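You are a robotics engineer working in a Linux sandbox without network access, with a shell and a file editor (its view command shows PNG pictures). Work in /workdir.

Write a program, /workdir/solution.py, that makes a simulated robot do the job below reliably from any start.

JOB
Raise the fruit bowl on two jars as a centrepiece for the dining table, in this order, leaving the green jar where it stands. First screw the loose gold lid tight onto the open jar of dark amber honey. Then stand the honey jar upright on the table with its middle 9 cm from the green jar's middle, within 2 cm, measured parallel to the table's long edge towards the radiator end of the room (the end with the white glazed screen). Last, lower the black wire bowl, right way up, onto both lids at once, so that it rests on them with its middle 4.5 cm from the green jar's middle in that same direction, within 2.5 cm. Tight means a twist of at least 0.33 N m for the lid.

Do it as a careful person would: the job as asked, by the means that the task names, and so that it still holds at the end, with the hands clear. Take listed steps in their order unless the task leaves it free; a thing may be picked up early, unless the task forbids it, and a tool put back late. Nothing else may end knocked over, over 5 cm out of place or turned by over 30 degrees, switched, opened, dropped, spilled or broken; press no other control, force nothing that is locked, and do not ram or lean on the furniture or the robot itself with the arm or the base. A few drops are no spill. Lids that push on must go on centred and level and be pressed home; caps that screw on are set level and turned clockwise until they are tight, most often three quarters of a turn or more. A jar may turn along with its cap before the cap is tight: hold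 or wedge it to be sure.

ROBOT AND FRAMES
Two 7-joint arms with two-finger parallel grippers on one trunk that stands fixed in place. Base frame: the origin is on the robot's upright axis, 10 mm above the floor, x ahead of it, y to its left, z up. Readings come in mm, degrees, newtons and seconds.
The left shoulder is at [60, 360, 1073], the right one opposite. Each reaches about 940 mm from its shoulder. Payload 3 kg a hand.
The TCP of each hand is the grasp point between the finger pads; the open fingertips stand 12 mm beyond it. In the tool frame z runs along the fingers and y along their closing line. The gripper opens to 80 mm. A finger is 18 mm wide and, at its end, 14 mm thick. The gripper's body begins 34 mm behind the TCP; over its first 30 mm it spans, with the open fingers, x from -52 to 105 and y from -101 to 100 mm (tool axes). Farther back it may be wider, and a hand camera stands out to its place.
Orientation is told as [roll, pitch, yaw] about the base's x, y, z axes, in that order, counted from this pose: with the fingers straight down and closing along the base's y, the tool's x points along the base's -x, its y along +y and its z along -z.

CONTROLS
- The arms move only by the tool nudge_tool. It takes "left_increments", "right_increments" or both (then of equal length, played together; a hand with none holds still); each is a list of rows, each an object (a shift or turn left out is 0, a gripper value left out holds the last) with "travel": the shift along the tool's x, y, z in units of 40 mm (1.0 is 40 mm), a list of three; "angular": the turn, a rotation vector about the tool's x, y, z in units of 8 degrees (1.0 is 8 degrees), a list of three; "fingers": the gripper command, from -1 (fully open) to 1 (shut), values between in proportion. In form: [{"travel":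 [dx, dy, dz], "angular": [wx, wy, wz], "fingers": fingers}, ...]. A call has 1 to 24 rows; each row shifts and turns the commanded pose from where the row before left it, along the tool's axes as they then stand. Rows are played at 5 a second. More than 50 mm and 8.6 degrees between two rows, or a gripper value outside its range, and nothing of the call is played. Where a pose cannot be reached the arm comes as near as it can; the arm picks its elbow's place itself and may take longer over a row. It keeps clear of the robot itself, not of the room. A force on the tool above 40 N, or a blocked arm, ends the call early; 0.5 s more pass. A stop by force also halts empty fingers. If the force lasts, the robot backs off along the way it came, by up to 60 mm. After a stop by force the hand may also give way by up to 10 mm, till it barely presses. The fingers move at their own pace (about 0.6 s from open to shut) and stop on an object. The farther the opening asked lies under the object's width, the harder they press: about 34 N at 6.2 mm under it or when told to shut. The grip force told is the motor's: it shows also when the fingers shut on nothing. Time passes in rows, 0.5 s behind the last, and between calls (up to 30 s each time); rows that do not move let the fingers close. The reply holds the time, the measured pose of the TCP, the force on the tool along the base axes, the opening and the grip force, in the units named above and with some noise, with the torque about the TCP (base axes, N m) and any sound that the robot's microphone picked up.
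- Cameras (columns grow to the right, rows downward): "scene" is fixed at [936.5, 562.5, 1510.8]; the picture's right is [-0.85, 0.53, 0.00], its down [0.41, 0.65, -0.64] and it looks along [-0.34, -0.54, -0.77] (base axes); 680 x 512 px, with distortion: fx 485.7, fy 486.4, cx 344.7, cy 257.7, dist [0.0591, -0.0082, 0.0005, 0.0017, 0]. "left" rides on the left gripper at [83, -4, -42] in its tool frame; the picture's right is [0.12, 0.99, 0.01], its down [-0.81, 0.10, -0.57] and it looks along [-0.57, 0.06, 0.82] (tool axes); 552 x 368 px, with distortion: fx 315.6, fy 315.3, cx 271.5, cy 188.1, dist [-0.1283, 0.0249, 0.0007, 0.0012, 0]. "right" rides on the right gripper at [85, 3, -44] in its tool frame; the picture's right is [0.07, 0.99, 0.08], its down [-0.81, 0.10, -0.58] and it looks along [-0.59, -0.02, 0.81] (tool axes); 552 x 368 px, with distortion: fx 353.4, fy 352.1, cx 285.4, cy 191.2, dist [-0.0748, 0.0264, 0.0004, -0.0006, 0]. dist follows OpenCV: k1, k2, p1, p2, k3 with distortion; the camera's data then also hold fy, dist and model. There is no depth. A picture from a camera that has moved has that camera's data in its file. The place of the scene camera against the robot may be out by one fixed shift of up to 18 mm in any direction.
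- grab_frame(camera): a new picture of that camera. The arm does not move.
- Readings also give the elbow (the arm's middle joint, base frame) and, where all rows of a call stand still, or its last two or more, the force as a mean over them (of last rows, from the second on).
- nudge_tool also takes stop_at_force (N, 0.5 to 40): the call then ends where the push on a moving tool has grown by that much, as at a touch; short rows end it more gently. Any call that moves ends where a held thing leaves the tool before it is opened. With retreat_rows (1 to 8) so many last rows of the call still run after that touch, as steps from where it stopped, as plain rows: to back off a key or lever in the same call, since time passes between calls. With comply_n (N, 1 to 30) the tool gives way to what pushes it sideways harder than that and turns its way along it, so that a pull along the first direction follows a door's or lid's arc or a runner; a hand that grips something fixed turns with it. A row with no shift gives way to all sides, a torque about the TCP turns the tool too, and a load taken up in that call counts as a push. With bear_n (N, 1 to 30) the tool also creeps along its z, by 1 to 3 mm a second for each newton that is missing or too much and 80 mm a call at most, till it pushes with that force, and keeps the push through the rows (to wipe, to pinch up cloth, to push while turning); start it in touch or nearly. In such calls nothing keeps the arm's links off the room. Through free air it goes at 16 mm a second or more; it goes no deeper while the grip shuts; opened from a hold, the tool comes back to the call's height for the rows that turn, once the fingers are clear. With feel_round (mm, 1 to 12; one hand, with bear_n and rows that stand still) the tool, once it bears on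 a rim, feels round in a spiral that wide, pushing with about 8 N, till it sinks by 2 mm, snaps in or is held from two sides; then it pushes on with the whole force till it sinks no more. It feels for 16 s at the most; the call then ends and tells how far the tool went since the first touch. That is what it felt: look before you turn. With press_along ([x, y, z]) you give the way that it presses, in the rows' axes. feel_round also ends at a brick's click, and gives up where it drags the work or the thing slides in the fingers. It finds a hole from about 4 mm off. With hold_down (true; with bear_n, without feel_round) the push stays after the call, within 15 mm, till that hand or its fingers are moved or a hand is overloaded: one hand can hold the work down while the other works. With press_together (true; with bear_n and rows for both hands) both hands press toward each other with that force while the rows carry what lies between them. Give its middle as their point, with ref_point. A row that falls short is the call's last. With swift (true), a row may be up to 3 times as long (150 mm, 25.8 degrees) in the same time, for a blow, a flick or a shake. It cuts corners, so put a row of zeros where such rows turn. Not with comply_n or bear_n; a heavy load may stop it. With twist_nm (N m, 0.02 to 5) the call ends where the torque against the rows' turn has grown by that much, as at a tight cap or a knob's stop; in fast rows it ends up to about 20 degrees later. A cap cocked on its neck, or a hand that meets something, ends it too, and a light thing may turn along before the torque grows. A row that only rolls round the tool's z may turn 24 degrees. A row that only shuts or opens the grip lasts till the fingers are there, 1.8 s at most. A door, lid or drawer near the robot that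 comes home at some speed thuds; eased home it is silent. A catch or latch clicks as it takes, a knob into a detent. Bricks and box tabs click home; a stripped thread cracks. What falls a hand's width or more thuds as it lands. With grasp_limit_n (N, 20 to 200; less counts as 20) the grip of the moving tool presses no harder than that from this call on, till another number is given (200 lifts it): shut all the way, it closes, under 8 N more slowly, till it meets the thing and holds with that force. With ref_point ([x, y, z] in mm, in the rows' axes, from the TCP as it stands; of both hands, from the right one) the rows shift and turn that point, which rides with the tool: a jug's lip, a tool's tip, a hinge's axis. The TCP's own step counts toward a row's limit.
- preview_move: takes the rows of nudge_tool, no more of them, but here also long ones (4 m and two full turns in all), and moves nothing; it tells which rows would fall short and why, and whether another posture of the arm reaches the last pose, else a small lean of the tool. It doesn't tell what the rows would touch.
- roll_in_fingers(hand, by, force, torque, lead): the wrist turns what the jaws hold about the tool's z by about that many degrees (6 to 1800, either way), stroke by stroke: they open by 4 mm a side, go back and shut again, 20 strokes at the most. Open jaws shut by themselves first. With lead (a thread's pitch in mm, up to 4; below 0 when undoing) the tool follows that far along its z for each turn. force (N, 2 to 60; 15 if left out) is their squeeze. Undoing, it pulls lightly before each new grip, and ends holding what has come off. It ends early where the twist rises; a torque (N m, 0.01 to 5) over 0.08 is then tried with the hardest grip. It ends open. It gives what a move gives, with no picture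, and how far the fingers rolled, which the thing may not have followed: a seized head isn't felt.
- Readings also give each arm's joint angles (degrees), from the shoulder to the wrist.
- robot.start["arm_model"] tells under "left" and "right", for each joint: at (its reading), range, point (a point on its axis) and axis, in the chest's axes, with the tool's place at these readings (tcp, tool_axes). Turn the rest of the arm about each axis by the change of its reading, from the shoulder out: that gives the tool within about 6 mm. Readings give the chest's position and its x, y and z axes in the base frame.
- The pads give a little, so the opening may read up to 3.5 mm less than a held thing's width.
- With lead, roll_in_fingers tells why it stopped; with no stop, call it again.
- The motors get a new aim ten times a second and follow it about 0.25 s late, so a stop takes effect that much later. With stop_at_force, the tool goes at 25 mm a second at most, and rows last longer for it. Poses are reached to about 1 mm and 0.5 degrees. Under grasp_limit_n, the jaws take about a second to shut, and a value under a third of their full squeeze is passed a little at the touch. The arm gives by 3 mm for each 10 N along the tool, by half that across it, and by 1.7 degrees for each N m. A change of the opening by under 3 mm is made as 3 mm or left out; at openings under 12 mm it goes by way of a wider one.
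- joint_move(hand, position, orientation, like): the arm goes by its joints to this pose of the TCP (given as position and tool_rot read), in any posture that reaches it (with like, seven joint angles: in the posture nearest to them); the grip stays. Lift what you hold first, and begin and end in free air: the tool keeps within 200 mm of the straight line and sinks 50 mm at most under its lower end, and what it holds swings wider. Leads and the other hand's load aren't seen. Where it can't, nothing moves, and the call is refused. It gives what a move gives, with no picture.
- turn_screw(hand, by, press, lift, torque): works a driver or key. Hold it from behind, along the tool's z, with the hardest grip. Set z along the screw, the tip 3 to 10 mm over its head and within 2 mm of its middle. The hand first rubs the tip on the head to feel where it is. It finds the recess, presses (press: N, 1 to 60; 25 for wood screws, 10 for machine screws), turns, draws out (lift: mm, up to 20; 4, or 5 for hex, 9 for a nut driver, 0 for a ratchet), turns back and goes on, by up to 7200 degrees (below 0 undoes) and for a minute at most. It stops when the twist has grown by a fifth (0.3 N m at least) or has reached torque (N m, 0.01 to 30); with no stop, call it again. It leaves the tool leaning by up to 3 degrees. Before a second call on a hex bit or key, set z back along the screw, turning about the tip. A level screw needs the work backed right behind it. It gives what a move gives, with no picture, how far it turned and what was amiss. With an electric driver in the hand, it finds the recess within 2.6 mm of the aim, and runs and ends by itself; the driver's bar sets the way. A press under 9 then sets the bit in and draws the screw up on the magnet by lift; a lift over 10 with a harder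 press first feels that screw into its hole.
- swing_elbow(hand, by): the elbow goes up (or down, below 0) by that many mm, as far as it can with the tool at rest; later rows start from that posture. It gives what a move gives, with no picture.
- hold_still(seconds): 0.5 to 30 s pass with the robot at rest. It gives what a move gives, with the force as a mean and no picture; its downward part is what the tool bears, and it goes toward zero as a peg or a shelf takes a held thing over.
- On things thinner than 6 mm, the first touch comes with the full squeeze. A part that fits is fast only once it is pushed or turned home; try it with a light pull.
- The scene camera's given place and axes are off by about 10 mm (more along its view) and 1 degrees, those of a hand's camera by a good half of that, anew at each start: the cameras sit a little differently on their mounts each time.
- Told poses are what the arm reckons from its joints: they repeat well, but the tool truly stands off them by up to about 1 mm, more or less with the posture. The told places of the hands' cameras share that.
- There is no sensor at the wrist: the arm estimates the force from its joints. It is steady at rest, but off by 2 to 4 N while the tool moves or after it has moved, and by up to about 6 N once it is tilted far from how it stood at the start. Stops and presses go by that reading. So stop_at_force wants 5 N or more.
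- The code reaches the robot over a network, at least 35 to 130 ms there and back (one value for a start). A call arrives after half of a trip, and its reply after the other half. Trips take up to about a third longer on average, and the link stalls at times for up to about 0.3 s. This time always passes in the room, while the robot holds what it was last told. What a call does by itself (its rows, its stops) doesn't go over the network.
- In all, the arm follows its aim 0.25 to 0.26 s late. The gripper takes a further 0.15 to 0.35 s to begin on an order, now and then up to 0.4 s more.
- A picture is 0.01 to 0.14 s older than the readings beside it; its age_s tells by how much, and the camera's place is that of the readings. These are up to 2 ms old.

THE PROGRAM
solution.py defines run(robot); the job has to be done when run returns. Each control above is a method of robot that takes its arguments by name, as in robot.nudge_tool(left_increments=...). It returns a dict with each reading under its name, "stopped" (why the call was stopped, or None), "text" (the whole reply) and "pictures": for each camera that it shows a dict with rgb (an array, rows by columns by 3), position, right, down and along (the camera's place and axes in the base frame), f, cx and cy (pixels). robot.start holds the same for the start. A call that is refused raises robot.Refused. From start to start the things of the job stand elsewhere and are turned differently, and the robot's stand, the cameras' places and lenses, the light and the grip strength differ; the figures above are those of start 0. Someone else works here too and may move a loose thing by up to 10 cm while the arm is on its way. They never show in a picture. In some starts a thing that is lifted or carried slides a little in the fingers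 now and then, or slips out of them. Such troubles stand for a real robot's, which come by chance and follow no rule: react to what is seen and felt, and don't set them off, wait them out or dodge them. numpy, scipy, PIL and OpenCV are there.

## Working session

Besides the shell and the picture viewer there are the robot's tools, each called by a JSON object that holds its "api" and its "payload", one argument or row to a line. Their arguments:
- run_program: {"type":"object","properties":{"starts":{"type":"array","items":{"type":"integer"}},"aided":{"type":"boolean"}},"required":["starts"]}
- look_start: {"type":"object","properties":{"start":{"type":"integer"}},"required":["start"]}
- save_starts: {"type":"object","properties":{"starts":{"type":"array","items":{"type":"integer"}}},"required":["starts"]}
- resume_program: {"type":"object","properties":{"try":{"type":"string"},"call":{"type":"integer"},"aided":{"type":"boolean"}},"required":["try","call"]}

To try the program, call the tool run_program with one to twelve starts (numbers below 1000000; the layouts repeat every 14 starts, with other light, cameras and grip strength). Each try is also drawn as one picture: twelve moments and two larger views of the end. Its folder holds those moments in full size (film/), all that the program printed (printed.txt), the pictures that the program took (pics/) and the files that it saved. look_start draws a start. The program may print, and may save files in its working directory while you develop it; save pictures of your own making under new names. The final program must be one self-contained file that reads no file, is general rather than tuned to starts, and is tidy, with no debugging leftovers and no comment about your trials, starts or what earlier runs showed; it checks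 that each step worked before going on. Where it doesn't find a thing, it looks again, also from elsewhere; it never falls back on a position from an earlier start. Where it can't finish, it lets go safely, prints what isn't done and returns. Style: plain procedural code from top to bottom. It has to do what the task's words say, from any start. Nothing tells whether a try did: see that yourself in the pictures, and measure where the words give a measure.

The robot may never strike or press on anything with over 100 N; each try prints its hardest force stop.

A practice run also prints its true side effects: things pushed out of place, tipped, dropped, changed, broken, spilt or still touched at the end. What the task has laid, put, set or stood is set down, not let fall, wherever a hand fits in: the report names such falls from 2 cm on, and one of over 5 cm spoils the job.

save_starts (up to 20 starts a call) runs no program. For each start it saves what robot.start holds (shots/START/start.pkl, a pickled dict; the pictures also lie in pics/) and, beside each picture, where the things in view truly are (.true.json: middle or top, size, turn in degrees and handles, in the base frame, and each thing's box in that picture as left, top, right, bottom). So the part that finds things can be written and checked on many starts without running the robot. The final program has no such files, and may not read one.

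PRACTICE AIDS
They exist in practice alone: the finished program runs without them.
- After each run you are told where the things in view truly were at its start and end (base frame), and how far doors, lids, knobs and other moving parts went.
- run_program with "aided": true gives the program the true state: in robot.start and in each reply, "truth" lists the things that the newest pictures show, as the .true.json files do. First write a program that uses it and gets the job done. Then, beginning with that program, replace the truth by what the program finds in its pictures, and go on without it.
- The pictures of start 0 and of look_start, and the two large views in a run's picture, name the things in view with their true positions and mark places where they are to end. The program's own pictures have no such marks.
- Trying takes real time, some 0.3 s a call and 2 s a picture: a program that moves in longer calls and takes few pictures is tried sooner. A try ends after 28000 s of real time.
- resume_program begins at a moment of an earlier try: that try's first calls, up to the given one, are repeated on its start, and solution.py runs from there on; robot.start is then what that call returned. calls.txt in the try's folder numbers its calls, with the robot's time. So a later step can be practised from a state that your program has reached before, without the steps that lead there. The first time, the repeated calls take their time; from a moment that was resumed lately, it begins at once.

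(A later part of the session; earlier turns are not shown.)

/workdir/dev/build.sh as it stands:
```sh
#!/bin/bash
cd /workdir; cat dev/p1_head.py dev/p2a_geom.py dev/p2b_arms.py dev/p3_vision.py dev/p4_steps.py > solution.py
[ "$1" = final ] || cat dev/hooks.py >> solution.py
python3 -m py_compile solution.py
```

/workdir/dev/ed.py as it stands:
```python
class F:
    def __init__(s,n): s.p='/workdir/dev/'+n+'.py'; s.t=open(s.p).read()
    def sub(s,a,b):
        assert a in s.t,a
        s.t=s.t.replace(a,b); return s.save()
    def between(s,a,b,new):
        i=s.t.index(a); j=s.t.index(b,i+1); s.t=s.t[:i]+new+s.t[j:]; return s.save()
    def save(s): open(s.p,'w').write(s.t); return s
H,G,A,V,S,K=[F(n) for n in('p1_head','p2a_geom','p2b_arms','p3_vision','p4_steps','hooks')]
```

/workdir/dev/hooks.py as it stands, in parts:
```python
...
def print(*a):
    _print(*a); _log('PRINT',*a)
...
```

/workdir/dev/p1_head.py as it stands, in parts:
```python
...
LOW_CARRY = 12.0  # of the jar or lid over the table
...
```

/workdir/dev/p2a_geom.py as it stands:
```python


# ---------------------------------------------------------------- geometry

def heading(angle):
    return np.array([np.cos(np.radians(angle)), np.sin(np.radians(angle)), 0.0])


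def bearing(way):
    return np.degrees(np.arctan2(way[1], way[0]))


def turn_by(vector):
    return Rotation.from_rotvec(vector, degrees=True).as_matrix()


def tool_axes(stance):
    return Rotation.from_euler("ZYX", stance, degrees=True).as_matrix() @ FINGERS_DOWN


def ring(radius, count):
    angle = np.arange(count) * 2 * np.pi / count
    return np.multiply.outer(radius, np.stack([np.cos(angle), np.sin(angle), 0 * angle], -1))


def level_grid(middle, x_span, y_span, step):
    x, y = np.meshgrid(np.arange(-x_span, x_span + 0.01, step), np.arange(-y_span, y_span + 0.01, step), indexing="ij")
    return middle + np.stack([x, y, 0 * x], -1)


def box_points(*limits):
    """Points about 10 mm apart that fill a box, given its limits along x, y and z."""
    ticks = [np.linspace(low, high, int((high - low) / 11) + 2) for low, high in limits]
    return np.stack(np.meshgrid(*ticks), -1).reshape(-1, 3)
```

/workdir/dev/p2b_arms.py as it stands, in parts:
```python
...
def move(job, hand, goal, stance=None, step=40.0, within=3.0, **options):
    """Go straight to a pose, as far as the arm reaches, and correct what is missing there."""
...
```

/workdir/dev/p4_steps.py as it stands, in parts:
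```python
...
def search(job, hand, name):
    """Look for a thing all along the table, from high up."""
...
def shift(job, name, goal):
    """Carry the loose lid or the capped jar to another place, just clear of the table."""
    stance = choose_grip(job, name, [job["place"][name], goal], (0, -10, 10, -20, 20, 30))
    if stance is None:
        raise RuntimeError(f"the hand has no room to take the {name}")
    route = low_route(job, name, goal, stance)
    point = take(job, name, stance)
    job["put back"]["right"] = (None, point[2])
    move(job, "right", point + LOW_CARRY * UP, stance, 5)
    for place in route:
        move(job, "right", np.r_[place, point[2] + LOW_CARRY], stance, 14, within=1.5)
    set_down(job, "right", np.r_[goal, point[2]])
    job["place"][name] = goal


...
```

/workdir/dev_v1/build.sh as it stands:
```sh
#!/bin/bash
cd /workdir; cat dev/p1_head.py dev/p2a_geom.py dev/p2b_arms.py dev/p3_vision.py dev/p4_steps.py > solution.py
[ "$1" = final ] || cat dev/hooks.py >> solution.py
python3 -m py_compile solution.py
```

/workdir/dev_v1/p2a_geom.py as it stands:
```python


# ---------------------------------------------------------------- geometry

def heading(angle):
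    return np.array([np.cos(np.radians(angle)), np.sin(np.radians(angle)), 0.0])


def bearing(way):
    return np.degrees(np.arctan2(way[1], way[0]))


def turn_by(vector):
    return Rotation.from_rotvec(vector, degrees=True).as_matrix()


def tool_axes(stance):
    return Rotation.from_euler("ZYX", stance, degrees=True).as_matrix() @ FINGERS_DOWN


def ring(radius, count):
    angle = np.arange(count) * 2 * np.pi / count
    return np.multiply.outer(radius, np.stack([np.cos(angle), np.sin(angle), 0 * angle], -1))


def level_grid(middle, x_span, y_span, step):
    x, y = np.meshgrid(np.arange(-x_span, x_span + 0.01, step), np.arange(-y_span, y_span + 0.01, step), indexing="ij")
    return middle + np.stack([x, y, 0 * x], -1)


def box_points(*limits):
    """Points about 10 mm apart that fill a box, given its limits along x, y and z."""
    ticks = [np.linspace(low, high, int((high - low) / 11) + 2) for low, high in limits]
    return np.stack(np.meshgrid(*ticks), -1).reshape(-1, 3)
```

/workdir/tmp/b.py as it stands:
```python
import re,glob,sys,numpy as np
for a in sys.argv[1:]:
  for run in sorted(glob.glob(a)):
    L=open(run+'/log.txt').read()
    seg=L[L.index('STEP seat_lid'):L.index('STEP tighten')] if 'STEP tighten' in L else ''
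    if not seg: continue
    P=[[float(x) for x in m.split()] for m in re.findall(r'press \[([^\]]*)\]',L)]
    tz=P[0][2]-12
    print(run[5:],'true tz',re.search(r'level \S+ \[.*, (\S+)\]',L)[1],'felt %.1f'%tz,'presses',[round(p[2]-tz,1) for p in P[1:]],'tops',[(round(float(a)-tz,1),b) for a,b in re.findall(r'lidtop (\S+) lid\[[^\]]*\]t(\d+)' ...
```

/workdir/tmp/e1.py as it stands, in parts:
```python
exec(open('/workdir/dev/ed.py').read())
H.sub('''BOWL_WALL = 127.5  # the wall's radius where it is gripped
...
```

{"api": "run_program", "payload": {
  "starts": [35,37,38,41,43,47,48,13],
  "aided": true
}}

```text
start 35: the program ran to its end; ended at 585 s after 423 calls; force stops 0; side effects: none; picture: runs/026_start35/film.png
truly, at the start (base frame, mm): honey jar middle [559.0, 29.0, 791.0], turned 86.0 degrees; dining table top [655.0, 109.0, 743.0], turned -173.0 degrees; wire fruit bowl middle [636.0, 419.0, 780.0], turned 95.0 degrees; lid middle [697.0, -158.0, 750.0], turned -173.0 degrees; jar of pesto middle [665.0, -7.0, 793.0], turned -173.0 degrees; ramekin middle [767.0, -383.0, 766.0], turned -175.0 degrees
truly, at the end (base frame, mm): honey jar middle [674.0, -97.0, 791.0], turned 41.0 degrees; dining table top [655.0, 109.0, 743.0], turned -173.0 degrees; wire fruit bowl middle [665.0, -54.0, 880.0], turned 105.0 degrees; ramekin middle [767.0, -383.0, 766.0], turned -175.0 degrees
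The lid is tight: it took a twist of about 0.6 N m.
The honey jar stands 1 mm from its place.
The bowl rests on both lids, 5 mm from its place.
The centrepiece stands.

start 37: the program ran to its end; ended at 613 s after 423 calls; force stops 0; side effects: none; picture: runs/026_start37/film.png
truly, at the start (base frame, mm): honey jar middle [683.0, -62.0, 788.0], turned -84.0 degrees; dining table top [720.0, 88.0, 740.0], turned -176.0 degrees; wire fruit bowl middle [783.0, 466.0, 776.0], turned -165.0 degrees; jar of pesto middle [756.0, 131.0, 790.0], turned -176.0 degrees; lid middle [748.0, -180.0, 747.0], turned -176.0 degrees
truly, at the end (base frame, mm): honey jar middle [761.0, 42.0, 788.0], turned -132.0 degrees; dining table top [720.0, 88.0, 740.0], turned -176.0 degrees; wire fruit bowl middle [758.0, 84.0, 876.0], turned -166.0 degrees; ramekin middle [732.0, -441.0, 762.0], turned -173.0 degrees
The lid is tight: it took a twist of about 0.7 N m.
The honey jar stands 1 mm from its place.
The bowl rests on both lids, 3 mm from its place.
The centrepiece stands.

start 38: the program ran to its end; ended at 485 s after 329 calls; force stops 0; side effects: none; picture: runs/026_start38/film.png
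truly, at the start (base frame, mm): honey jar middle [642.0, -59.0, 774.0], turned -156.0 degrees; dining table top [657.0, 94.0, 726.0], turned -173.0 degrees; wire fruit bowl middle [729.0, 480.0, 764.0], turned -78.0 degrees; lid middle [698.0, -173.0, 733.0], turned -173.0 degrees; jar of pesto middle [740.0, -62.0, 776.0], turned -173.0 degrees; ramekin middle [783.0, -382.0, 749.0], turned -179.0 degrees; spotted candle middle [954.0, 404.0, 871.0], turned -173.0 degrees
truly, at the end (base frame, mm): honey jar middle [749.0, -151.0, 774.0], turned 158.0 degrees; dining table top [657.0, 94.0, 726.0], turned -173.0 degrees; wire fruit bowl middle [743.0, -103.0, 863.0], turned -75.0 degrees
The lid is tight: it took a twist of about 0.8 N m.
The honey jar stands 1 mm from its place.
The bowl rests on both lids, 4 mm from its place.
The centrepiece stands.

start 41: the program ran to its end; ended at 478 s after 314 calls; force stops 0; side effects: none; picture: runs/026_start41/film.png
truly, at the start (base frame, mm): honey jar middle [654.0, -65.0, 782.0], turned -96.0 degrees; dining table top [693.0, 36.0, 734.0], turned -179.0 degrees; wire fruit bowl middle [747.0, 422.0, 771.0], turned 140.0 degrees; jar of pesto middle [750.0, 110.0, 784.0], turned -179.0 degrees; lid middle [710.0, -234.0, 741.0], turned -179.0 degrees; ramekin middle [686.0, -454.0, 757.0], turned 146.0 degrees
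truly, at the end (base frame, mm): wire fruit bowl middle [747.0, 64.0, 871.0], turned 135.0 degrees; ramekin middle [686.0, -454.0, 757.0], turned 146.0 degrees
The lid is tight: it took a twist of about 0.8 N m.
The honey jar stands 1 mm from its place.
The bowl rests on both lids, 2 mm from its place.
The centrepiece stands.

start 43: the program ran to its end; ended at 507 s after 337 calls; force stops 0; side effects: none; picture: runs/026_start43/film.png
truly, at the start (base frame, mm): honey jar middle [627.0, -80.0, 782.0], turned -3.0 degrees; dining table top [708.0, 71.0, 734.0], turned -173.0 degrees; wire fruit bowl middle [651.0, 412.0, 770.0], turned -172.0 degrees; ramekin middle [733.0, -464.0, 756.0], turned 169.0 degrees; lid middle [749.0, -196.0, 741.0], turned -173.0 degrees; jar of pesto middle [793.0, -35.0, 784.0], turned -173.0 degrees
truly, at the end (base frame, mm): honey jar middle [805.0, -124.0, 782.0], turned -48.0 degrees; dining table top [708.0, 71.0, 734.0], turned -173.0 degrees; wire fruit bowl middle [797.0, -82.0, 870.0], turned -161.0 degrees; ramekin middle [733.0, -464.0, 756.0], turned 169.0 degrees
The lid is tight: it took a twist of about 1.0 N m.
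The honey jar stands 1 mm from its place.
The bowl rests on both lids, 3 mm from its place.
The centrepiece stands.

start 47: the program ran to its end; ended at 541 s after 366 calls; force stops 0; side effects: none; picture: runs/026_start47/film.png
truly, at the start (base frame, mm): honey jar middle [669.0, -111.0, 780.0], turned -104.0 degrees; dining table top [696.0, 28.0, 732.0], turned -176.0 degrees; wire fruit bowl middle [777.0, 388.0, 770.0], turned -86.0 degrees; lid middle [723.0, -241.0, 739.0], turned -176.0 degrees; jar of pesto middle [758.0, -86.0, 782.0], turned -176.0 degrees; spotted candle middle [1008.0, 324.0, 877.0], turned -176.0 degrees
truly, at the end (base frame, mm): honey jar middle [763.0, -176.0, 780.0], turned -146.0 degrees; dining table top [696.0, 28.0, 732.0], turned -176.0 degrees; wire fruit bowl middle [760.0, -130.0, 869.0], turned -75.0 degrees; ramekin middle [793.0, -535.0, 755.0], turned -142.0 degrees
The lid is tight: it took a twist of about 0.8 N m.
stand_honey_jar: stopped in row 4 (right hand): the held thing left the tool; the commanded pose is now the measured one
The honey jar stands 0 mm from its place.
The bowl rests on both lids, 0 mm from its place.
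The centrepiece stands.

start 48: the program ran to its end; ended at 485 s after 321 calls; force stops 0; side effects: none; picture: runs/026_start48/film.png
truly, at the start (base frame, mm): honey jar middle [594.0, -171.0, 776.0], turned 81.0 degrees; dining table top [678.0, 87.0, 728.0], turned -178.0 degrees; wire fruit bowl middle [677.0, 404.0, 765.0], turned -174.0 degrees; lid middle [700.0, -182.0, 735.0], turned -178.0 degrees; jar of pesto middle [687.0, 38.0, 778.0], turned -178.0 degrees; ramekin middle [701.0, -389.0, 751.0], turned 137.0 degrees
truly, at the end (base frame, mm): honey jar middle [690.0, -52.0, 776.0], turned 35.0 degrees; dining table top [678.0, 87.0, 728.0], turned -178.0 degrees; wire fruit bowl middle [687.0, -7.0, 865.0], turned -166.0 degrees; ramekin middle [701.0, -389.0, 751.0], turned 137.0 degrees
The lid is tight: it took a twist of about 1.0 N m.
The honey jar stands 1 mm from its place.
The bowl rests on both lids, 2 mm from its place.
The centrepiece stands.

start 13: the program ran to its end; ended at 587 s after 403 calls; force stops 0; side effects: none; picture: runs/026_start13/film.png
truly, at the start (base frame, mm): honey jar middle [654.0, -65.0, 782.0], turned -96.0 degrees; dining table top [693.0, 36.0, 734.0], turned -179.0 degrees; wire fruit bowl middle [747.0, 422.0, 771.0], turned 140.0 degrees; lid middle [710.0, -234.0, 741.0], turned -179.0 degrees; jar of pesto middle [750.0, 110.0, 784.0], turned -179.0 degrees; ramekin middle [686.0, -454.0, 757.0], turned 146.0 degrees
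truly, at the end (base frame, mm): wire fruit bowl middle [751.0, 65.0, 871.0], turned 135.0 degrees; ramekin middle [686.0, -454.0, 757.0], turned 146.0 degrees
The lid is tight: it took a twist of about 0.7 N m.
The honey jar stands 1 mm from its place.
The bowl rests on both lids, 1 mm from its place.
The centrepiece stands.
```

```bash
cd /workdir && python3 tmp/b.py 'runs/026_*'; for r in runs/026_*; do echo == $r; grep -h "stroke\|>> " $r/log.txt | cut -c1-250; done
```

```text
026_start13 true tz 734.0 felt 734.3 presses [108.3, 100.8, 114.7, 111.8] tops [(102.7, '0'), (99.8, '0')] F ['21.0']
026_start35 true tz 743.0 felt 743.7 presses [109.0, 101.8, 114.1, 111.3] tops [(102.1, '0'), (99.3, '0')] F ['19.9']
026_start37 true tz 740.0 felt 740.0 presses [108.5, 101.1, 114.6, 111.7] tops [(102.6, '0'), (99.7, '0')] F ['21.4']
026_start38 true tz 726.0 felt 726.6 presses [108.7, 101.3, 114.3, 111.8] tops [(102.3, '0'), (99.8, '0')] F ['32.7']
026_start41 true tz 734.0 felt 733.5 presses [108.4, 101.0, 114.7, 111.7] tops [(102.7, '0'), (99.7, '0')] F ['36.0']
026_start43 true tz 734.0 felt 734.3 presses [109.5, 102.5, 114.2, 111.6] tops [(102.2, '0'), (99.6, '0')] F ['43.7']
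026_start47 true tz 732.0 felt 733.3 presses [108.8, 101.4, 114.4, 111.4] tops [(102.4, '0'), (99.4, '0')] F ['23.0']
026_start48 true tz 728.0 felt 728.0 presses [109.1, 102.0, 114.6, 111.6] tops [(102.6, '0'), (99.6, '0')] F ['35.3']
== runs/026_start13
[227 326s] stroke 0.54 [176.4 -35.    0. ] [0.1, 0.43, 0.35, 0.34, 0.39, 0.42, 0.43, 0.38, 0.18, 0.42, 0.53, 0.5, 0.44, 0.58, 0.63, 0.54, 0.56, 0.55, 0.64, 0.47, 0.32] lid[654 -65 827]t0y-135 hone[654 -65 782]t0y-143
[296 398s] stroke 0.73 [176.4 -35.    0. ] [-0.06, 0.37, 0.57, 0.66, 0.6, 0.5, 0.52, 0.51, 0.58, 0.61, 0.6, 0.51, 0.52, 0.61, 0.59, 0.26, 0.21, 0.42, 0.17, 0.44, 0.57] lid[653 -66 827]t0y-143 hone[653 -66 782]t0y-151
== runs/026_start35
[246 332s] stroke 0.65 [171.1 -35.    0. ] [0.08, 0.35, 0.4, 0.35, 0.44, 0.51, 0.5, 0.59, 0.62, 0.67, 0.62, 0.64, 0.69, 0.72, 0.53, 0.39, 0.31, 0.27, 0.24, 0.11, 0.24] lid[ 605 -116  836]t0y-128 hone[ 605 -116  791]t0y41
[313 399s] stroke 0.60 [171.1 -35.    0. ] [0.16, 0.76, 0.7, 0.58, 0.45, 0.48, 0.58, 0.59, 0.51, 0.65, 0.56, 0.71, 0.73, 0.58, 0.63, 0.52, 0.39, 0.39, 0.25, 0.25, 0.24] lid[ 605 -116  836]t0y-128 hone[ 605 -116  791]t0y41
[415 567s]   >> nudge_tool ["stopped in row 2 (left hand): the force on the tool changed by as much as was asked; the commanded pose now lies on the row's line, as far along as the tool got"]
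== runs/026_start37
[250 355s] stroke 0.57 [176.9 -35.    0. ] [-0.21, 0.1, 0.0, -0.05, 0.03, -0.12, -0.18, 0.17, 0.15, 0.21, 0.18, 0.26, 0.23, 0.22, 0.21, 0.21, 0.36, 0.29, 0.15, 0.12, -0.02] lid[651 -56 832]t0y-133 hone[651 -55 788]t0y-131
[317 424s] stroke 0.68 [176.9 -35.    0. ] [-0.22, 0.26, 0.36, 0.45, 0.41, 0.19, 0.09, 0.03, 0.0, -0.11, 0.11, 0.09, -0.12, 0.12, 0.03, 0.22, 0.25, 0.26, 0.18, 0.34, 0.15] lid[652 -55 832]t0y-133 hone[652 -55 788]t0y-131
== runs/026_start38
[221 303s] stroke 0.79 [171. -35.   0.] [-0.2, 0.04, 0.03, 0.13, 0.14, 0.19, 0.2, 0.29, 0.28, 0.24, 0.23, 0.3, 0.32, 0.59] lid[ 604 -111  819]t0y-129 hone[ 604 -111  774]t0y158
== runs/026_start41
[205 290s] stroke 0.81 [176.3 -35.    0. ] [0.0, 0.36, 0.4, 0.43, 0.55, 0.56, 0.47, 0.54, 0.54, 0.55, 0.62, 0.53, 0.76, 0.81] lid[654 -68 827]t0y-131 hone[654 -68 782]t0y-138
[306 460s]   >> nudge_tool ["stopped in row 11 (right hand): the force on the tool changed by as much as was asked; the commanded pose now lies on the row's line, as far along as the tool got"]
== runs/026_start43
[226 316s]   >> nudge_tool ["right hand out of reach, approached as far as the arm can: row 1 (row 1: the arm can't take that pose from this posture; short by 0.0 mm and 3.0 degrees)"]
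[227 317s] stroke 0.98 [174.5 -35.    0. ] [0.43, 0.68, 0.7, 0.78, 0.85, 0.86, 0.9, 0.9, 0.95, 1.0, 0.97, 0.97, 1.13, 1.41] lid[651 -89 826]t0y-129 hone[651 -89 782]t0y-49
== runs/026_start47
[226 318s] stroke 0.79 [171. -35.   0.] [0.05, 0.2, 0.35, 0.31, 0.31, 0.31, 0.44, 0.47, 0.56, 0.58, 0.49, 0.56, 0.62, 0.84] lid[ 629 -137  825]t0y-131 hone[ 629 -137  780]t0y-148
[252 364s]   >> nudge_tool ['stopped in row 4 (right hand): the held thing left the tool; the commanded pose is now the measured one']
[254 366s]   >> nudge_tool ["stopped in row 4 (right hand): the force on the tool changed by as much as was asked; the commanded pose now lies on the row's line, as far along as the tool got"]
[358 524s]   >> nudge_tool ["stopped in row 11 (right hand): the force on the tool changed by as much as was asked; the commanded pose now lies on the row's line, as far along as the tool got"]
== runs/026_start48
[211 298s] stroke 0.97 [167.3 -35.    0. ] [-0.17, 0.01, 0.04, 0.11, 0.23, 0.3, 0.26, 0.3, 0.4, 0.47, 0.5, 0.44, 0.42, 0.8] lid[ 596 -171  821]t0y-135 hone[ 596 -171  776]t0y34
```

```bash
cd /workdir && for r in runs/026_start{13,47,37}; do echo == $r; sed -n '/STEP stand_honey/,$p' $r/log.txt | grep -v "spot " | cut -c1-200; done
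```

```text
== runs/026_start13
[304 418s] STEP stand_honey_jar
[321 444s] take honey jar [652.8 -65.7 831.1] (110, -10, 0) 58.4 21.3
[322 445s]   mv nudge_tool hone[653 -67 795]t0y-151
[322 445s]   mv nudge_tool lid[653 -67 839]t0y-143
[323 446s]   mv nudge_tool hone[702 -23 793]t0y-151
[323 446s]   mv nudge_tool lid[702 -23 838]t0y-143
[324 448s]   mv nudge_tool hone[751  21 795]t0y-150
[324 448s]   mv nudge_tool lid[751  20 839]t0y-143
[325 450s]   mv nudge_tool hone[751  21 782]t0y-150
[325 450s]   mv nudge_tool lid[752  21 827]t0y-143
[328 454s] shifted honey jar [751.6  20.3]
[334 460s] PRINT The honey jar stands 1 mm from its place.
[334 460s] stood lid[751  21 827]t0y-143 hone[751  21 782]t0y-150 jar [750 110 784]t0y-179
[334 460s] STEP rest_bowl
[339 475s] bowl v34 (array([748. , 420.6, 734.3,  -0.1,  -0.3]), '0.998') expz [734.3] 1 0.95 wire[747 422 771]t0y140
[345 485s] bowl v35 (array([747.1, 421.6, 734. ,  -0.2,  -0.3]), '0.998') expz [734.3] 1 0.97 wire[747 422 771]t0y140
[349 492s]   mv nudge_tool wire[739 418 772]t1y136
[350 493s] wall left 150 l [636.  487.  785.6] w4.2 F[1.2, 0.8, 3.2] r [ 479.9 -519.2 1071.6] w80.0 F[0.7, 0.0, -0.2] wire[739 418 772]t1y136
[351 494s]   mv nudge_tool wire[738 414 779]t1y135
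[352 496s]   mv nudge_tool wire[660 338 781]t1y135
[353 498s]   mv nudge_tool wire[660 337 771]t0y135
[361 511s] bowl v36 (array([659.8, 335.1, 734.4,  -0.1,  -0.2]), '0.998') expz [734.3, 834.3, 784.3, 734.3] 1 0.98 wire[659 337 771]t0y135
[376 534s] bowl v40 (array([659.7, 336.2, 733.9,  -0.3,  -0. ]), '0.998') expz [734.4] 1 0.85 wire[659 337 771]t0y135
[379 540s]   mv nudge_tool wire[659 342 771]t0y135
[380 541s] wall left 90 l [658.9 464.8 785.2] w4.5 F[0.4, -0.9, 2.7] r [ 480.6 -519.  1069.2] w80.0 F[0.6, 1.0, -0.8] wire[659 342 771]t0y135
[386 550s] bowl v41 (array([659.5, 341. , 733.6,  -0.4,   0.1]), '0.998') expz [734.4] 1 0.94 wire[659 342 771]t0y135
[390 557s] wall right -105 l [658.9 464.6 786. ] w4.5 F[-0.8, -1.6, 4.9] r [625.7 217.9 786.8] w6.2 F[1.0, 3.8, 2.0] wire[659 341 771]t0y135
[391 560s]   mv nudge_tool wire[659 341 898]t0y135
[391 560s] together l [659.  464.5 913.9] w4.3 F[-0.2, -1.4, -1.6] r [626.1 217.3 914.4] w6.2 F[0.5, 2.9, -2.5] wire[659 341 898]t0y135
[392 562s]   mv nudge_tool wire[716 170 899]t0y135
[393 564s]   mv nudge_tool wire[750  65 900]t0y134
[393 564s] together l [750.6 188.4 916.4] w4.2 F[-1.8, -2.1, -0.4] r [716.  -58.1 916.2] w6.2 F[-0.1, 5.2, -3.3] wire[750  65 900]t0y134
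[394 567s]   mv nudge_tool wire[751  66 871]t0y135
[395 568s] together l [750.8 188.6 886.6] w4.2 F[0.6, -1.7, 6.1] r [717.3 -58.2 886.3] w6.2 F[2.2, 4.0, 2.4] wire[751  65 871]t0y135
[397 573s] released l [749.2 211.  951.6] w40.2 F[0.1, 0.8, -0.9] r [711.3 -80.1 951.8] w40.2 F[0.6, 2.0, -0.7] wire[751  65 871]t0y135
[403 587s] bowl v42 (array([751.6,  66. , 833.1,   0.2,  -0. ]), '0.998') expz [834.1, 834.3, 784.3, 734.3] 1 0.92 wire[751  65 871]t0y135
[403 587s] PRINT The bowl rests on both lids, 1 mm from its place.
[403 587s] PRINT The centrepiece stands.
== runs/026_start47
[234 338s] STEP stand_honey_jar
[250 360s] take honey jar [ 629.5 -137.5  829.7] (130, 0, 0) 58.1 22.8
[251 361s]   mv nudge_tool hone[ 628 -137  793]t0y-148
[251 361s]   mv nudge_tool lid[ 628 -137  837]t0y-131
[252 364s]   mv nudge_tool hone[ 682 -145  786]t17y-145
[252 364s]   mv nudge_tool lid[ 692 -137  828]t17y-127
[252 364s]   >> nudge_tool ['stopped in row 4 (right hand): the held thing left the tool; the commanded pose is now the measured one']
[252 364s] PRINT stand_honey_jar: stopped in row 4 (right hand): the held thing left the tool; the commanded pose is now the measured one
[254 366s]   mv nudge_tool hone[ 671 -153  780]t0y-146
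[254 366s]   mv nudge_tool lid[ 671 -153  825]t0y-128
[254 366s]   >> nudge_tool ["stopped in row 4 (right hand): the force on the tool changed by as much as was asked; the commanded pose now lies on the row's line, as far along as the tool got"]
[283 403s] take honey jar [ 671.8 -153.5  829.7] (90, 0, 0) 58.9 22.8
[284 404s]   mv nudge_tool hone[ 671 -153  793]t0y-146
[284 404s]   mv nudge_tool lid[ 671 -153  838]t0y-128
[285 405s]   mv nudge_tool hone[ 717 -164  793]t0y-146
[285 405s]   mv nudge_tool lid[ 717 -165  837]t0y-129
[286 407s]   mv nudge_tool hone[ 764 -176  793]t0y-146
[286 407s]   mv nudge_tool lid[ 764 -176  837]t0y-129
[287 409s]   mv nudge_tool hone[ 763 -176  780]t0y-146
[287 409s]   mv nudge_tool lid[ 764 -176  825]t0y-129
[290 412s] shifted honey jar [ 763.9 -176.4]
[296 418s] PRINT The honey jar stands 0 mm from its place.
[296 418s] stood lid[ 763 -176  825]t0y-129 hone[ 763 -176  780]t0y-146 jar [758 -86 782]t0y-176
[296 418s] STEP rest_bowl
[301 434s] bowl v40 (array([777.3, 387.2, 733.3,   0.2,  -0.9]), '0.997') expz [733.3] 1 0.85 wire[777 388 770]t1y-86
[307 443s] bowl v41 (array([776.8, 387.4, 733.1,  -0.3,  -0.7]), '0.997') expz [733.3] 1 0.91 wire[777 388 770]t1y-86
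[311 449s]   mv nudge_tool wire[784 410 770]t1y-75
[312 450s] wall left 150 l [664.7 451.8 783.1] w4.7 F[0.2, -0.8, 2.4] r [ 479.7 -520.5 1068. ] w80.0 F[-1.1, -0.9, -0.8] wire[784 410 770]t1y-75
[313 451s]   mv nudge_tool wire[784 410 775]t2y-75
[314 453s]   mv nudge_tool wire[710 332 779]t1y-75
[315 454s]   mv nudge_tool wire[711 333 769]t0y-75
[323 467s] bowl v42 (array([711.7, 332. , 732.6,  -0.3,  -0.6]), '0.997') expz [733.3, 833.3, 783.3, 733.3] 1 0.91 wire[711 333 769]t0y-75
[338 487s] bowl v46 (array([711.1, 332.9, 732.7,  -0.2,  -0. ]), '0.997') expz [732.6] 1 0.91 wire[711 333 769]t0y-75
[341 493s]   mv nudge_tool wire[711 338 770]t1y-75
[342 494s] wall left 90 l [710.8 462.1 783.2] w4.3 F[0.3, -1.2, 3.2] r [ 481.3 -519.5 1070.2] w80.0 F[-0.6, 0.5, -0.9] wire[711 338 770]t1y-75
[348 503s] bowl v47 (array([712.2, 337.8, 733.7,  -0.7,  -0.4]), '0.997') expz [732.6] 1 0.96 wire[711 339 770]t1y-75
[353 511s] wall right -135 l [710.9 461.9 784.3] w4.3 F[-1.9, -1.5, 6.4] r [620.2 247.6 784.3] w6.6 F[2.4, 2.5, 0.6] wire[709 338 769]t0y-76
[354 513s]   mv nudge_tool wire[711 339 893]t2y-75
[354 513s] together l [711.4 462.3 912.5] w4.7 F[-1.3, 3.1, -2.4] r [621.3 246.5 912.1] w6.2 F[-0.6, -3.3, -0.9] wire[711 339 893]t2y-75
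[355 516s]   mv nudge_tool wire[729 160 896]t2y-75
[356 519s]   mv nudge_tool wire[749 -19 896]t2y-75
[357 521s]   mv nudge_tool wire[ 761 -131  896]t2y-75
[357 521s] together l [760.7  -7.  914.5] w4.7 F[0.6, 7.3, -3.4] r [ 669.8 -223.1  915.1] w6.2 F[-0.6, -7.9, -0.3] wire[ 761 -131  896]t2y-75
[358 524s]   mv nudge_tool wire[ 760 -131  870]t1y-75
[358 524s]   >> nudge_tool ["stopped in row 11 (right hand): the force on the tool changed by as much as was asked; the commanded pose now lies on the row's line, as far along as the tool got"]
[358 524s] together l [760.2  -6.8 887.6] w4.7 F[-2.6, 1.5, -3.2] r [ 669.1 -222.3  888.9] w6.2 F[0.6, -1.8, -0.4] wire[ 760 -131  870]t1y-75
[360 528s] released l [759.3  15.6 956.4] w40.6 F[-2.4, -1.1, 0.9] r [ 651.9 -237.4  956.4] w40.2 F[-0.6, 0.0, -1.3] wire[ 760 -130  869]t0y-75
[366 541s] bowl v48 (array([ 761.3, -131.1,  833.5,    0.3,   -0. ]), '0.997') expz [832.7, 833.3, 783.3, 733.3] 1 0.9 wire[ 760 -130  869]t0y-75
[366 541s] PRINT The bowl rests on both lids, 0 mm from its place.
[366 541s] PRINT The centrepiece stands.
== runs/026_start37
[325 445s] STEP stand_honey_jar
[342 470s] take honey jar [650.8 -55.4 836.7] (80, -10, 0) 58.8 22.3
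[343 471s]   mv nudge_tool hone[650 -56 799]t0y-131
[343 471s]   mv nudge_tool lid[651 -56 844]t0y-133
[344 473s]   mv nudge_tool hone[706  -6 800]t0y-132
[344 473s]   mv nudge_tool lid[706  -6 844]t0y-134
[345 475s]   mv nudge_tool hone[761  42 800]t0y-132
[345 475s]   mv nudge_tool lid[761  42 845]t0y-134
[346 477s]   mv nudge_tool hone[761  42 788]t0y-132
[346 477s]   mv nudge_tool lid[761  41 832]t0y-134
[349 480s] shifted honey jar [760.8  41.3]
[355 488s] PRINT The honey jar stands 1 mm from its place.
[355 488s] stood lid[761  42 832]t0y-134 hone[761  42 788]t0y-132 jar [756 131 790]t0y-176
[355 488s] STEP rest_bowl
[360 503s] bowl v36 (array([783.7, 467.5, 740. ,   0.2,  -0.3]), '0.993') expz [740.0] 1 0.92 wire[783 466 776]t0y-165
[366 513s] bowl v37 (array([782.6, 465.8, 738.4,  -0. ,  -0.2]), '0.993') expz [740.0] 1 0.95 wire[783 466 776]t0y-165
[369 518s]   mv nudge_tool wire[780 468 776]t0y-165
[370 519s] wall left 150 l [671.7 529.5 791.2] w4.4 F[2.8, -0.8, 2.1] r [ 479.9 -520.1 1070.4] w79.8 F[0.4, -0.4, -3.5] wire[780 468 776]t0y-165
[371 520s]   mv nudge_tool wire[780 472 781]t2y-165
[372 523s]   mv nudge_tool wire[686 330 786]t1y-165
[373 525s]   mv nudge_tool wire[687 331 776]t0y-165
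[381 538s] bowl v38 (array([687.4, 331.6, 739.9,  -0. ,  -0.4]), '0.993') expz [740.0, 840.0, 790.0, 740.0] 1 0.99 wire[687 330 776]t0y-165
[396 561s] bowl v42 (array([686.3, 331.2, 738.4,  -0.1,   0.2]), '0.993') expz [739.9] 1 0.88 wire[687 330 776]t0y-165
[399 566s]   mv nudge_tool wire[687 335 777]t1y-165
[400 567s] wall left 90 l [686.1 459.8 791.4] w4.0 F[-1.1, -2.9, 2.1] r [ 481.6 -519.2 1070.3] w79.8 F[1.2, 0.0, -2.8] wire[687 335 777]t1y-165
[406 577s] bowl v43 (array([686.7, 334.9, 743.3,  -0.6,  -0. ]), '0.993') expz [739.9] 1 0.95 wire[687 336 777]t1y-165
[409 582s]   mv nudge_tool wire[685 333 777]t1y-166
[410 583s] wall right -120 l [685.5 457.1 791.8] w4.0 F[-6.2, -6.5, 7.4] r [622.6 226.1 792.9] w4.4 F[2.7, 6.6, -0.7] wire[686 333 777]t1y-166
[411 586s]   mv nudge_tool wire[685 333 903]t1y-165
[411 586s] together l [684.8 457.6 917.8] w4.0 F[-2.9, -2.7, -3.6] r [622.7 226.3 919.5] w4.4 F[2.4, 6.7, -4.2] wire[685 333 903]t1y-165
[412 588s]   mv nudge_tool wire[735 160 906]t1y-166
[413 590s]   mv nudge_tool wire[757  84 907]t0y-166
[413 590s] together l [757.1 208.9 922.3] w4.0 F[-3.8, -4.2, -2.9] r [693.4 -22.3 923.2] w4.4 F[2.3, 6.3, -3.4] wire[757  84 907]t0y-166
[414 593s]   mv nudge_tool wire[758  84 877]t0y-166
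[415 594s] together l [757.7 208.4 892.1] w4.0 F[-3.8, -5.7, 2.0] r [694.8 -22.5 892.2] w4.2 F[4.8, 4.6, 1.0] wire[758  84 877]t0y-166
[417 598s] released l [757.6 233.2 960.9] w39.9 F[-3.7, -2.3, 0.5] r [683.  -43.9 959.2] w40.3 F[2.5, -0.2, -3.3] wire[758  84 876]t0y-166
[423 613s] bowl v44 (array([756.5,  83.5, 843.4,   0.5,   0.2]), '0.993') expz [839.7, 840.0, 790.0, 740.0] 1 0.95 wire[758  84 876]t0y-166
[423 613s] PRINT The bowl rests on both lids, 3 mm from its place.
[423 613s] PRINT The centrepiece stands.
```

```bash
cd /workdir && cat > tmp/rel.py <<'EOF'
import re,glob,sys,numpy as np
for a in sys.argv[1:]:
  for run in sorted(glob.glob(a)):
    L=open(run+'/log.txt').read()
    out=[]
    for l in L.split('\n'):
        m=re.search(r'(lidtop|stroke \S+|stood).*lid\[[^\]]*\]t\d+y(-?\d+) hone\[[^\]]*\]t\d+y(-?\d+)',l)
        if m: out.append((m[1],int(m[2])-int(m[3])))
    if not out: continue
    r0=out[0][1]
    print(run[5:].ljust(12),re.findall(r'take lid.* (\S+)\n',L)[:1],[(k,(r0-v)%360) for k,v in out[1:]])
EOF
python3 tmp/rel.py 'runs/02[0126]_*'
```

```text
020_start0   ['34.1'] [('lidtop', 248)]
020_start2   ['35.8'] [('lidtop', 250), ('stroke 0.79', 271), ('stood', 271)]
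020_start3   ['26.6'] [('lidtop', 251), ('stroke 0.61', 265), ('stood', 265)]
020_start4   ['33.8'] [('lidtop', 266), ('stroke 0.64', 278), ('stood', 278)]
020_start5   ['27.5'] [('lidtop', 251), ('stroke 0.61', 270), ('stood', 270)]
020_start7   ['38.9'] [('lidtop', 251), ('stroke 0.63', 261), ('stood', 261)]
021_start10  ['40.5'] [('lidtop', 252), ('stroke 1.29', 270), ('stood', 270)]
021_start11  ['37.8'] [('lidtop', 252), ('stroke 1.11', 270), ('stood', 271)]
021_start12  ['26.1'] [('lidtop', 249), ('stroke 0.61', 270), ('stood', 270)]
021_start13  ['21.3'] [('lidtop', 287), ('stroke 0.08', 326), ('stroke 0.06', 7), ('stroke 0.08', 47), ('stroke 0.10', 88), ('stroke 0.05', 128), ('stroke 0.14', 167), ('stroke 0.62', 188), ('stood', 188)]
021_start14  ['42.8'] [('lidtop', 252), ('stroke 0.65', 271), ('stood', 270)]
021_start15  ['36.6'] [('lidtop', 263), ('stroke 0.97', 284), ('stood', 285), ('stood', 284)]
021_start8   ['30.0'] [('lidtop', 257), ('stroke 0.68', 281), ('stood', 281)]
021_start9   ['30.7'] [('lidtop', 252), ('stroke 0.59', 265), ('stood', 264)]
022_start15  ['36.8'] [('lidtop', 251), ('stroke 1.12', 271), ('stood', 270)]
022_start16  ['42.5'] [('lidtop', 254), ('stroke 0.78', 270), ('stood', 270)]
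022_start17  ['27.9'] [('lidtop', 249), ('stroke 0.92', 270), ('stood', 270)]
022_start18  ['23.8'] [('lidtop', 251), ('stroke 0.64', 270), ('stroke 0.91', 269), ('stood', 270), ('stood', 270), ('stood', 270), ('stood', 270)]
022_start19  ['35.0'] [('lidtop', 264), ('stroke 1.23', 285), ('stood', 285)]
022_start20  ['36.5'] [('lidtop', 249), ('stroke 0.97', 269), ('stood', 270)]
022_start9   ['31.2'] [('lidtop', 253), ('stroke 0.92', 270), ('stood', 270)]
026_start13  ['21.0'] [('lidtop', 250), ('stroke 0.54', 270), ('stroke 0.73', 270), ('stood', 271)]
026_start35  ['19.9'] [('lidtop', 251), ('stroke 0.65', 270), ('stroke 0.60', 270), ('stood', 270)]
026_start37  ['21.4'] [('lidtop', 250), ('stroke 0.57', 269), ('stroke 0.68', 269), ('stood', 269)]
026_start38  ['32.7'] [('lidtop', 249), ('stroke 0.79', 270), ('stood', 269)]
026_start41  ['36.0'] [('lidtop', 253), ('stroke 0.81', 270), ('stood', 269)]
026_start43  ['43.7'] [('lidtop', 250), ('stroke 0.98', 270), ('stood', 269)]
026_start47  ['23.0'] [('lidtop', 250), ('stroke 0.79', 270), ('stood', 270)]
026_start48  ['35.3'] [('lidtop', 248), ('stroke 0.97', 270), ('stood', 270)]
```

```bash
cd /workdir && for r in runs/0[12]*; do if [ -f $r/log.txt ] && grep -q "held thing left" $r/log.txt; then echo == $r; grep -B6 -A4 ">> .*held thing left" $r/log.txt | grep -v "PRINT\|spot " | cut -c1-170; fi; done | head -120; sed -n 248,256p runs/026_start47/calls.txt | cut -c1-400
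```

```text
== runs/021_start13
[444 603s] take honey jar [659.2 -64.6 833.6] (110, -10, 0) 57.9 21.3
[445 604s]   mv nudge_tool hone[659 -65 796]t1y-107
[445 604s]   mv nudge_tool lid[660 -65 840]t1y-19
[446 606s]   mv nudge_tool hone[698 -41 784]t4y-114
[446 606s]   mv nudge_tool lid[696 -44 828]t4y-25
[446 606s]   >> nudge_tool ['stopped in row 5 (right hand): the held thing left the tool; the commanded pose is now the measured one']
[447 607s]   mv hold_still hone[699 -40 782]t0y-114
[447 607s]   mv hold_still lid[699 -40 827]t0y-25
== runs/022_start18
[336 449s]   mv nudge_tool wire[718 311 905]t3y-76
[340 455s] bowl v38 (array([715.6, 310. , 870.4,  -2.8,   1.6]), '0.990') expz [882.7] 1 0.93 wire[717 312 905]t3y-76
[341 456s]   mv nudge_tool wire[710 298 918]t0y-76
[349 463s]   mv nudge_tool wire[619 238 799]t23y-59
[349 463s]   >> nudge_tool ['stopped in row 7 (left hand): the held thing left the tool; the commanded pose is now the measured one']
[350 464s]   mv hold_still wire[624 245 783]t8y-62
[351 465s]   mv nudge_tool wire[620 247 778]t3y-53
[352 466s]   mv hold_still wire[618 249 776]t1y-39
--
[372 503s] stood lid[720 -62 830]t0y-148 hone[720 -62 786]t0y-162 jar [724  27 788]t0y180
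[379 516s] bowl v46 (array([617.5, 248.4, 736. ,  -0.2,  -0.2]), '0.990') expz [738.5] 1 0.97 wire[619 249 774]t0y-38
[381 522s]   mv nudge_tool wire[610 238 775]t1y-44
[383 526s]   mv nudge_tool wire[586 264 787]t13y-41
[383 526s]   >> nudge_tool ['stopped in row 13 (left hand): the held thing left the tool; the commanded pose is now the measured one']
[384 528s]   mv hold_still wire[585 257 774]t0y-41
--
[406 564s] stood lid[720 -62 830]t0y-148 hone[720 -62 786]t0y-162 jar [724  27 788]t0y180
[413 578s] bowl v51 (array([583.1, 256.1, 736.4,  -0.1,  -0.3]), '0.990') expz [738.4] 1 0.96 wire[585 257 774]t0y-41
[415 583s]   mv nudge_tool wire[579 256 776]t1y-43
[417 586s]   mv nudge_tool wire[587 251 775]t0y-44
[417 586s]   >> nudge_tool ['stopped in row 8 (left hand): the held thing left the tool; the commanded pose is now the measured one']
== runs/026_start47
[250 360s] take honey jar [ 629.5 -137.5  829.7] (130, 0, 0) 58.1 22.8
[251 361s]   mv nudge_tool hone[ 628 -137  793]t0y-148
[251 361s]   mv nudge_tool lid[ 628 -137  837]t0y-131
[252 364s]   mv nudge_tool hone[ 682 -145  786]t17y-145
[252 364s]   mv nudge_tool lid[ 692 -137  828]t17y-127
[252 364s]   >> nudge_tool ['stopped in row 4 (right hand): the held thing left the tool; the commanded pose is now the measured one']
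[254 366s]   mv nudge_tool hone[ 671 -153  780]t0y-146
[254 366s]   mv nudge_tool lid[ 671 -153  825]t0y-128
[254 366s]   >> nudge_tool ["stopped in row 4 (right hand): the force on the tool changed by as much as was asked; the commanded pose now lies on the row's line, as far a
248 357.3 s nudge_tool
249 359.1 s nudge_tool
250 360.2 s hold_still
251 361.3 s nudge_tool
252 363.5 s nudge_tool
253 364.5 s hold_still
254 365.9 s nudge_tool
255 367.3 s nudge_tool
256 368.3 s hold_still
```

```bash
cd /workdir && grep -H "mv .* \(jar \|rame\)\[" runs/02*/log.txt | head; python3 - <<'EOF'
import glob,re
for run in sorted(glob.glob('/workdir/runs/02[0126]_*')):
    L=open(run+'/log.txt').read()
    a=L[:L.find('take lid')]
    m=[l for l in a.split('\n') if ' mv ' in l]
    b=L[:L.find('STEP rest_bowl')]
    m+=[l for l in b.split('\n') if ' mv ' in l and 'wire' in l]
    if m: print(run,m)
EOF
python3 - <<'EOF'
exec(open('/workdir/dev/ed.py').read())
S.sub('''move(job, "right", np.r_[place, point[2] + LOW_CARRY], stance, 14, within=1.5)''','''move(job, "right", np.r_[place, point[2] + LOW_CARRY], stance, 6, within=1.5)''')
EOF
dev/build.sh
```

```text
(no output)
```

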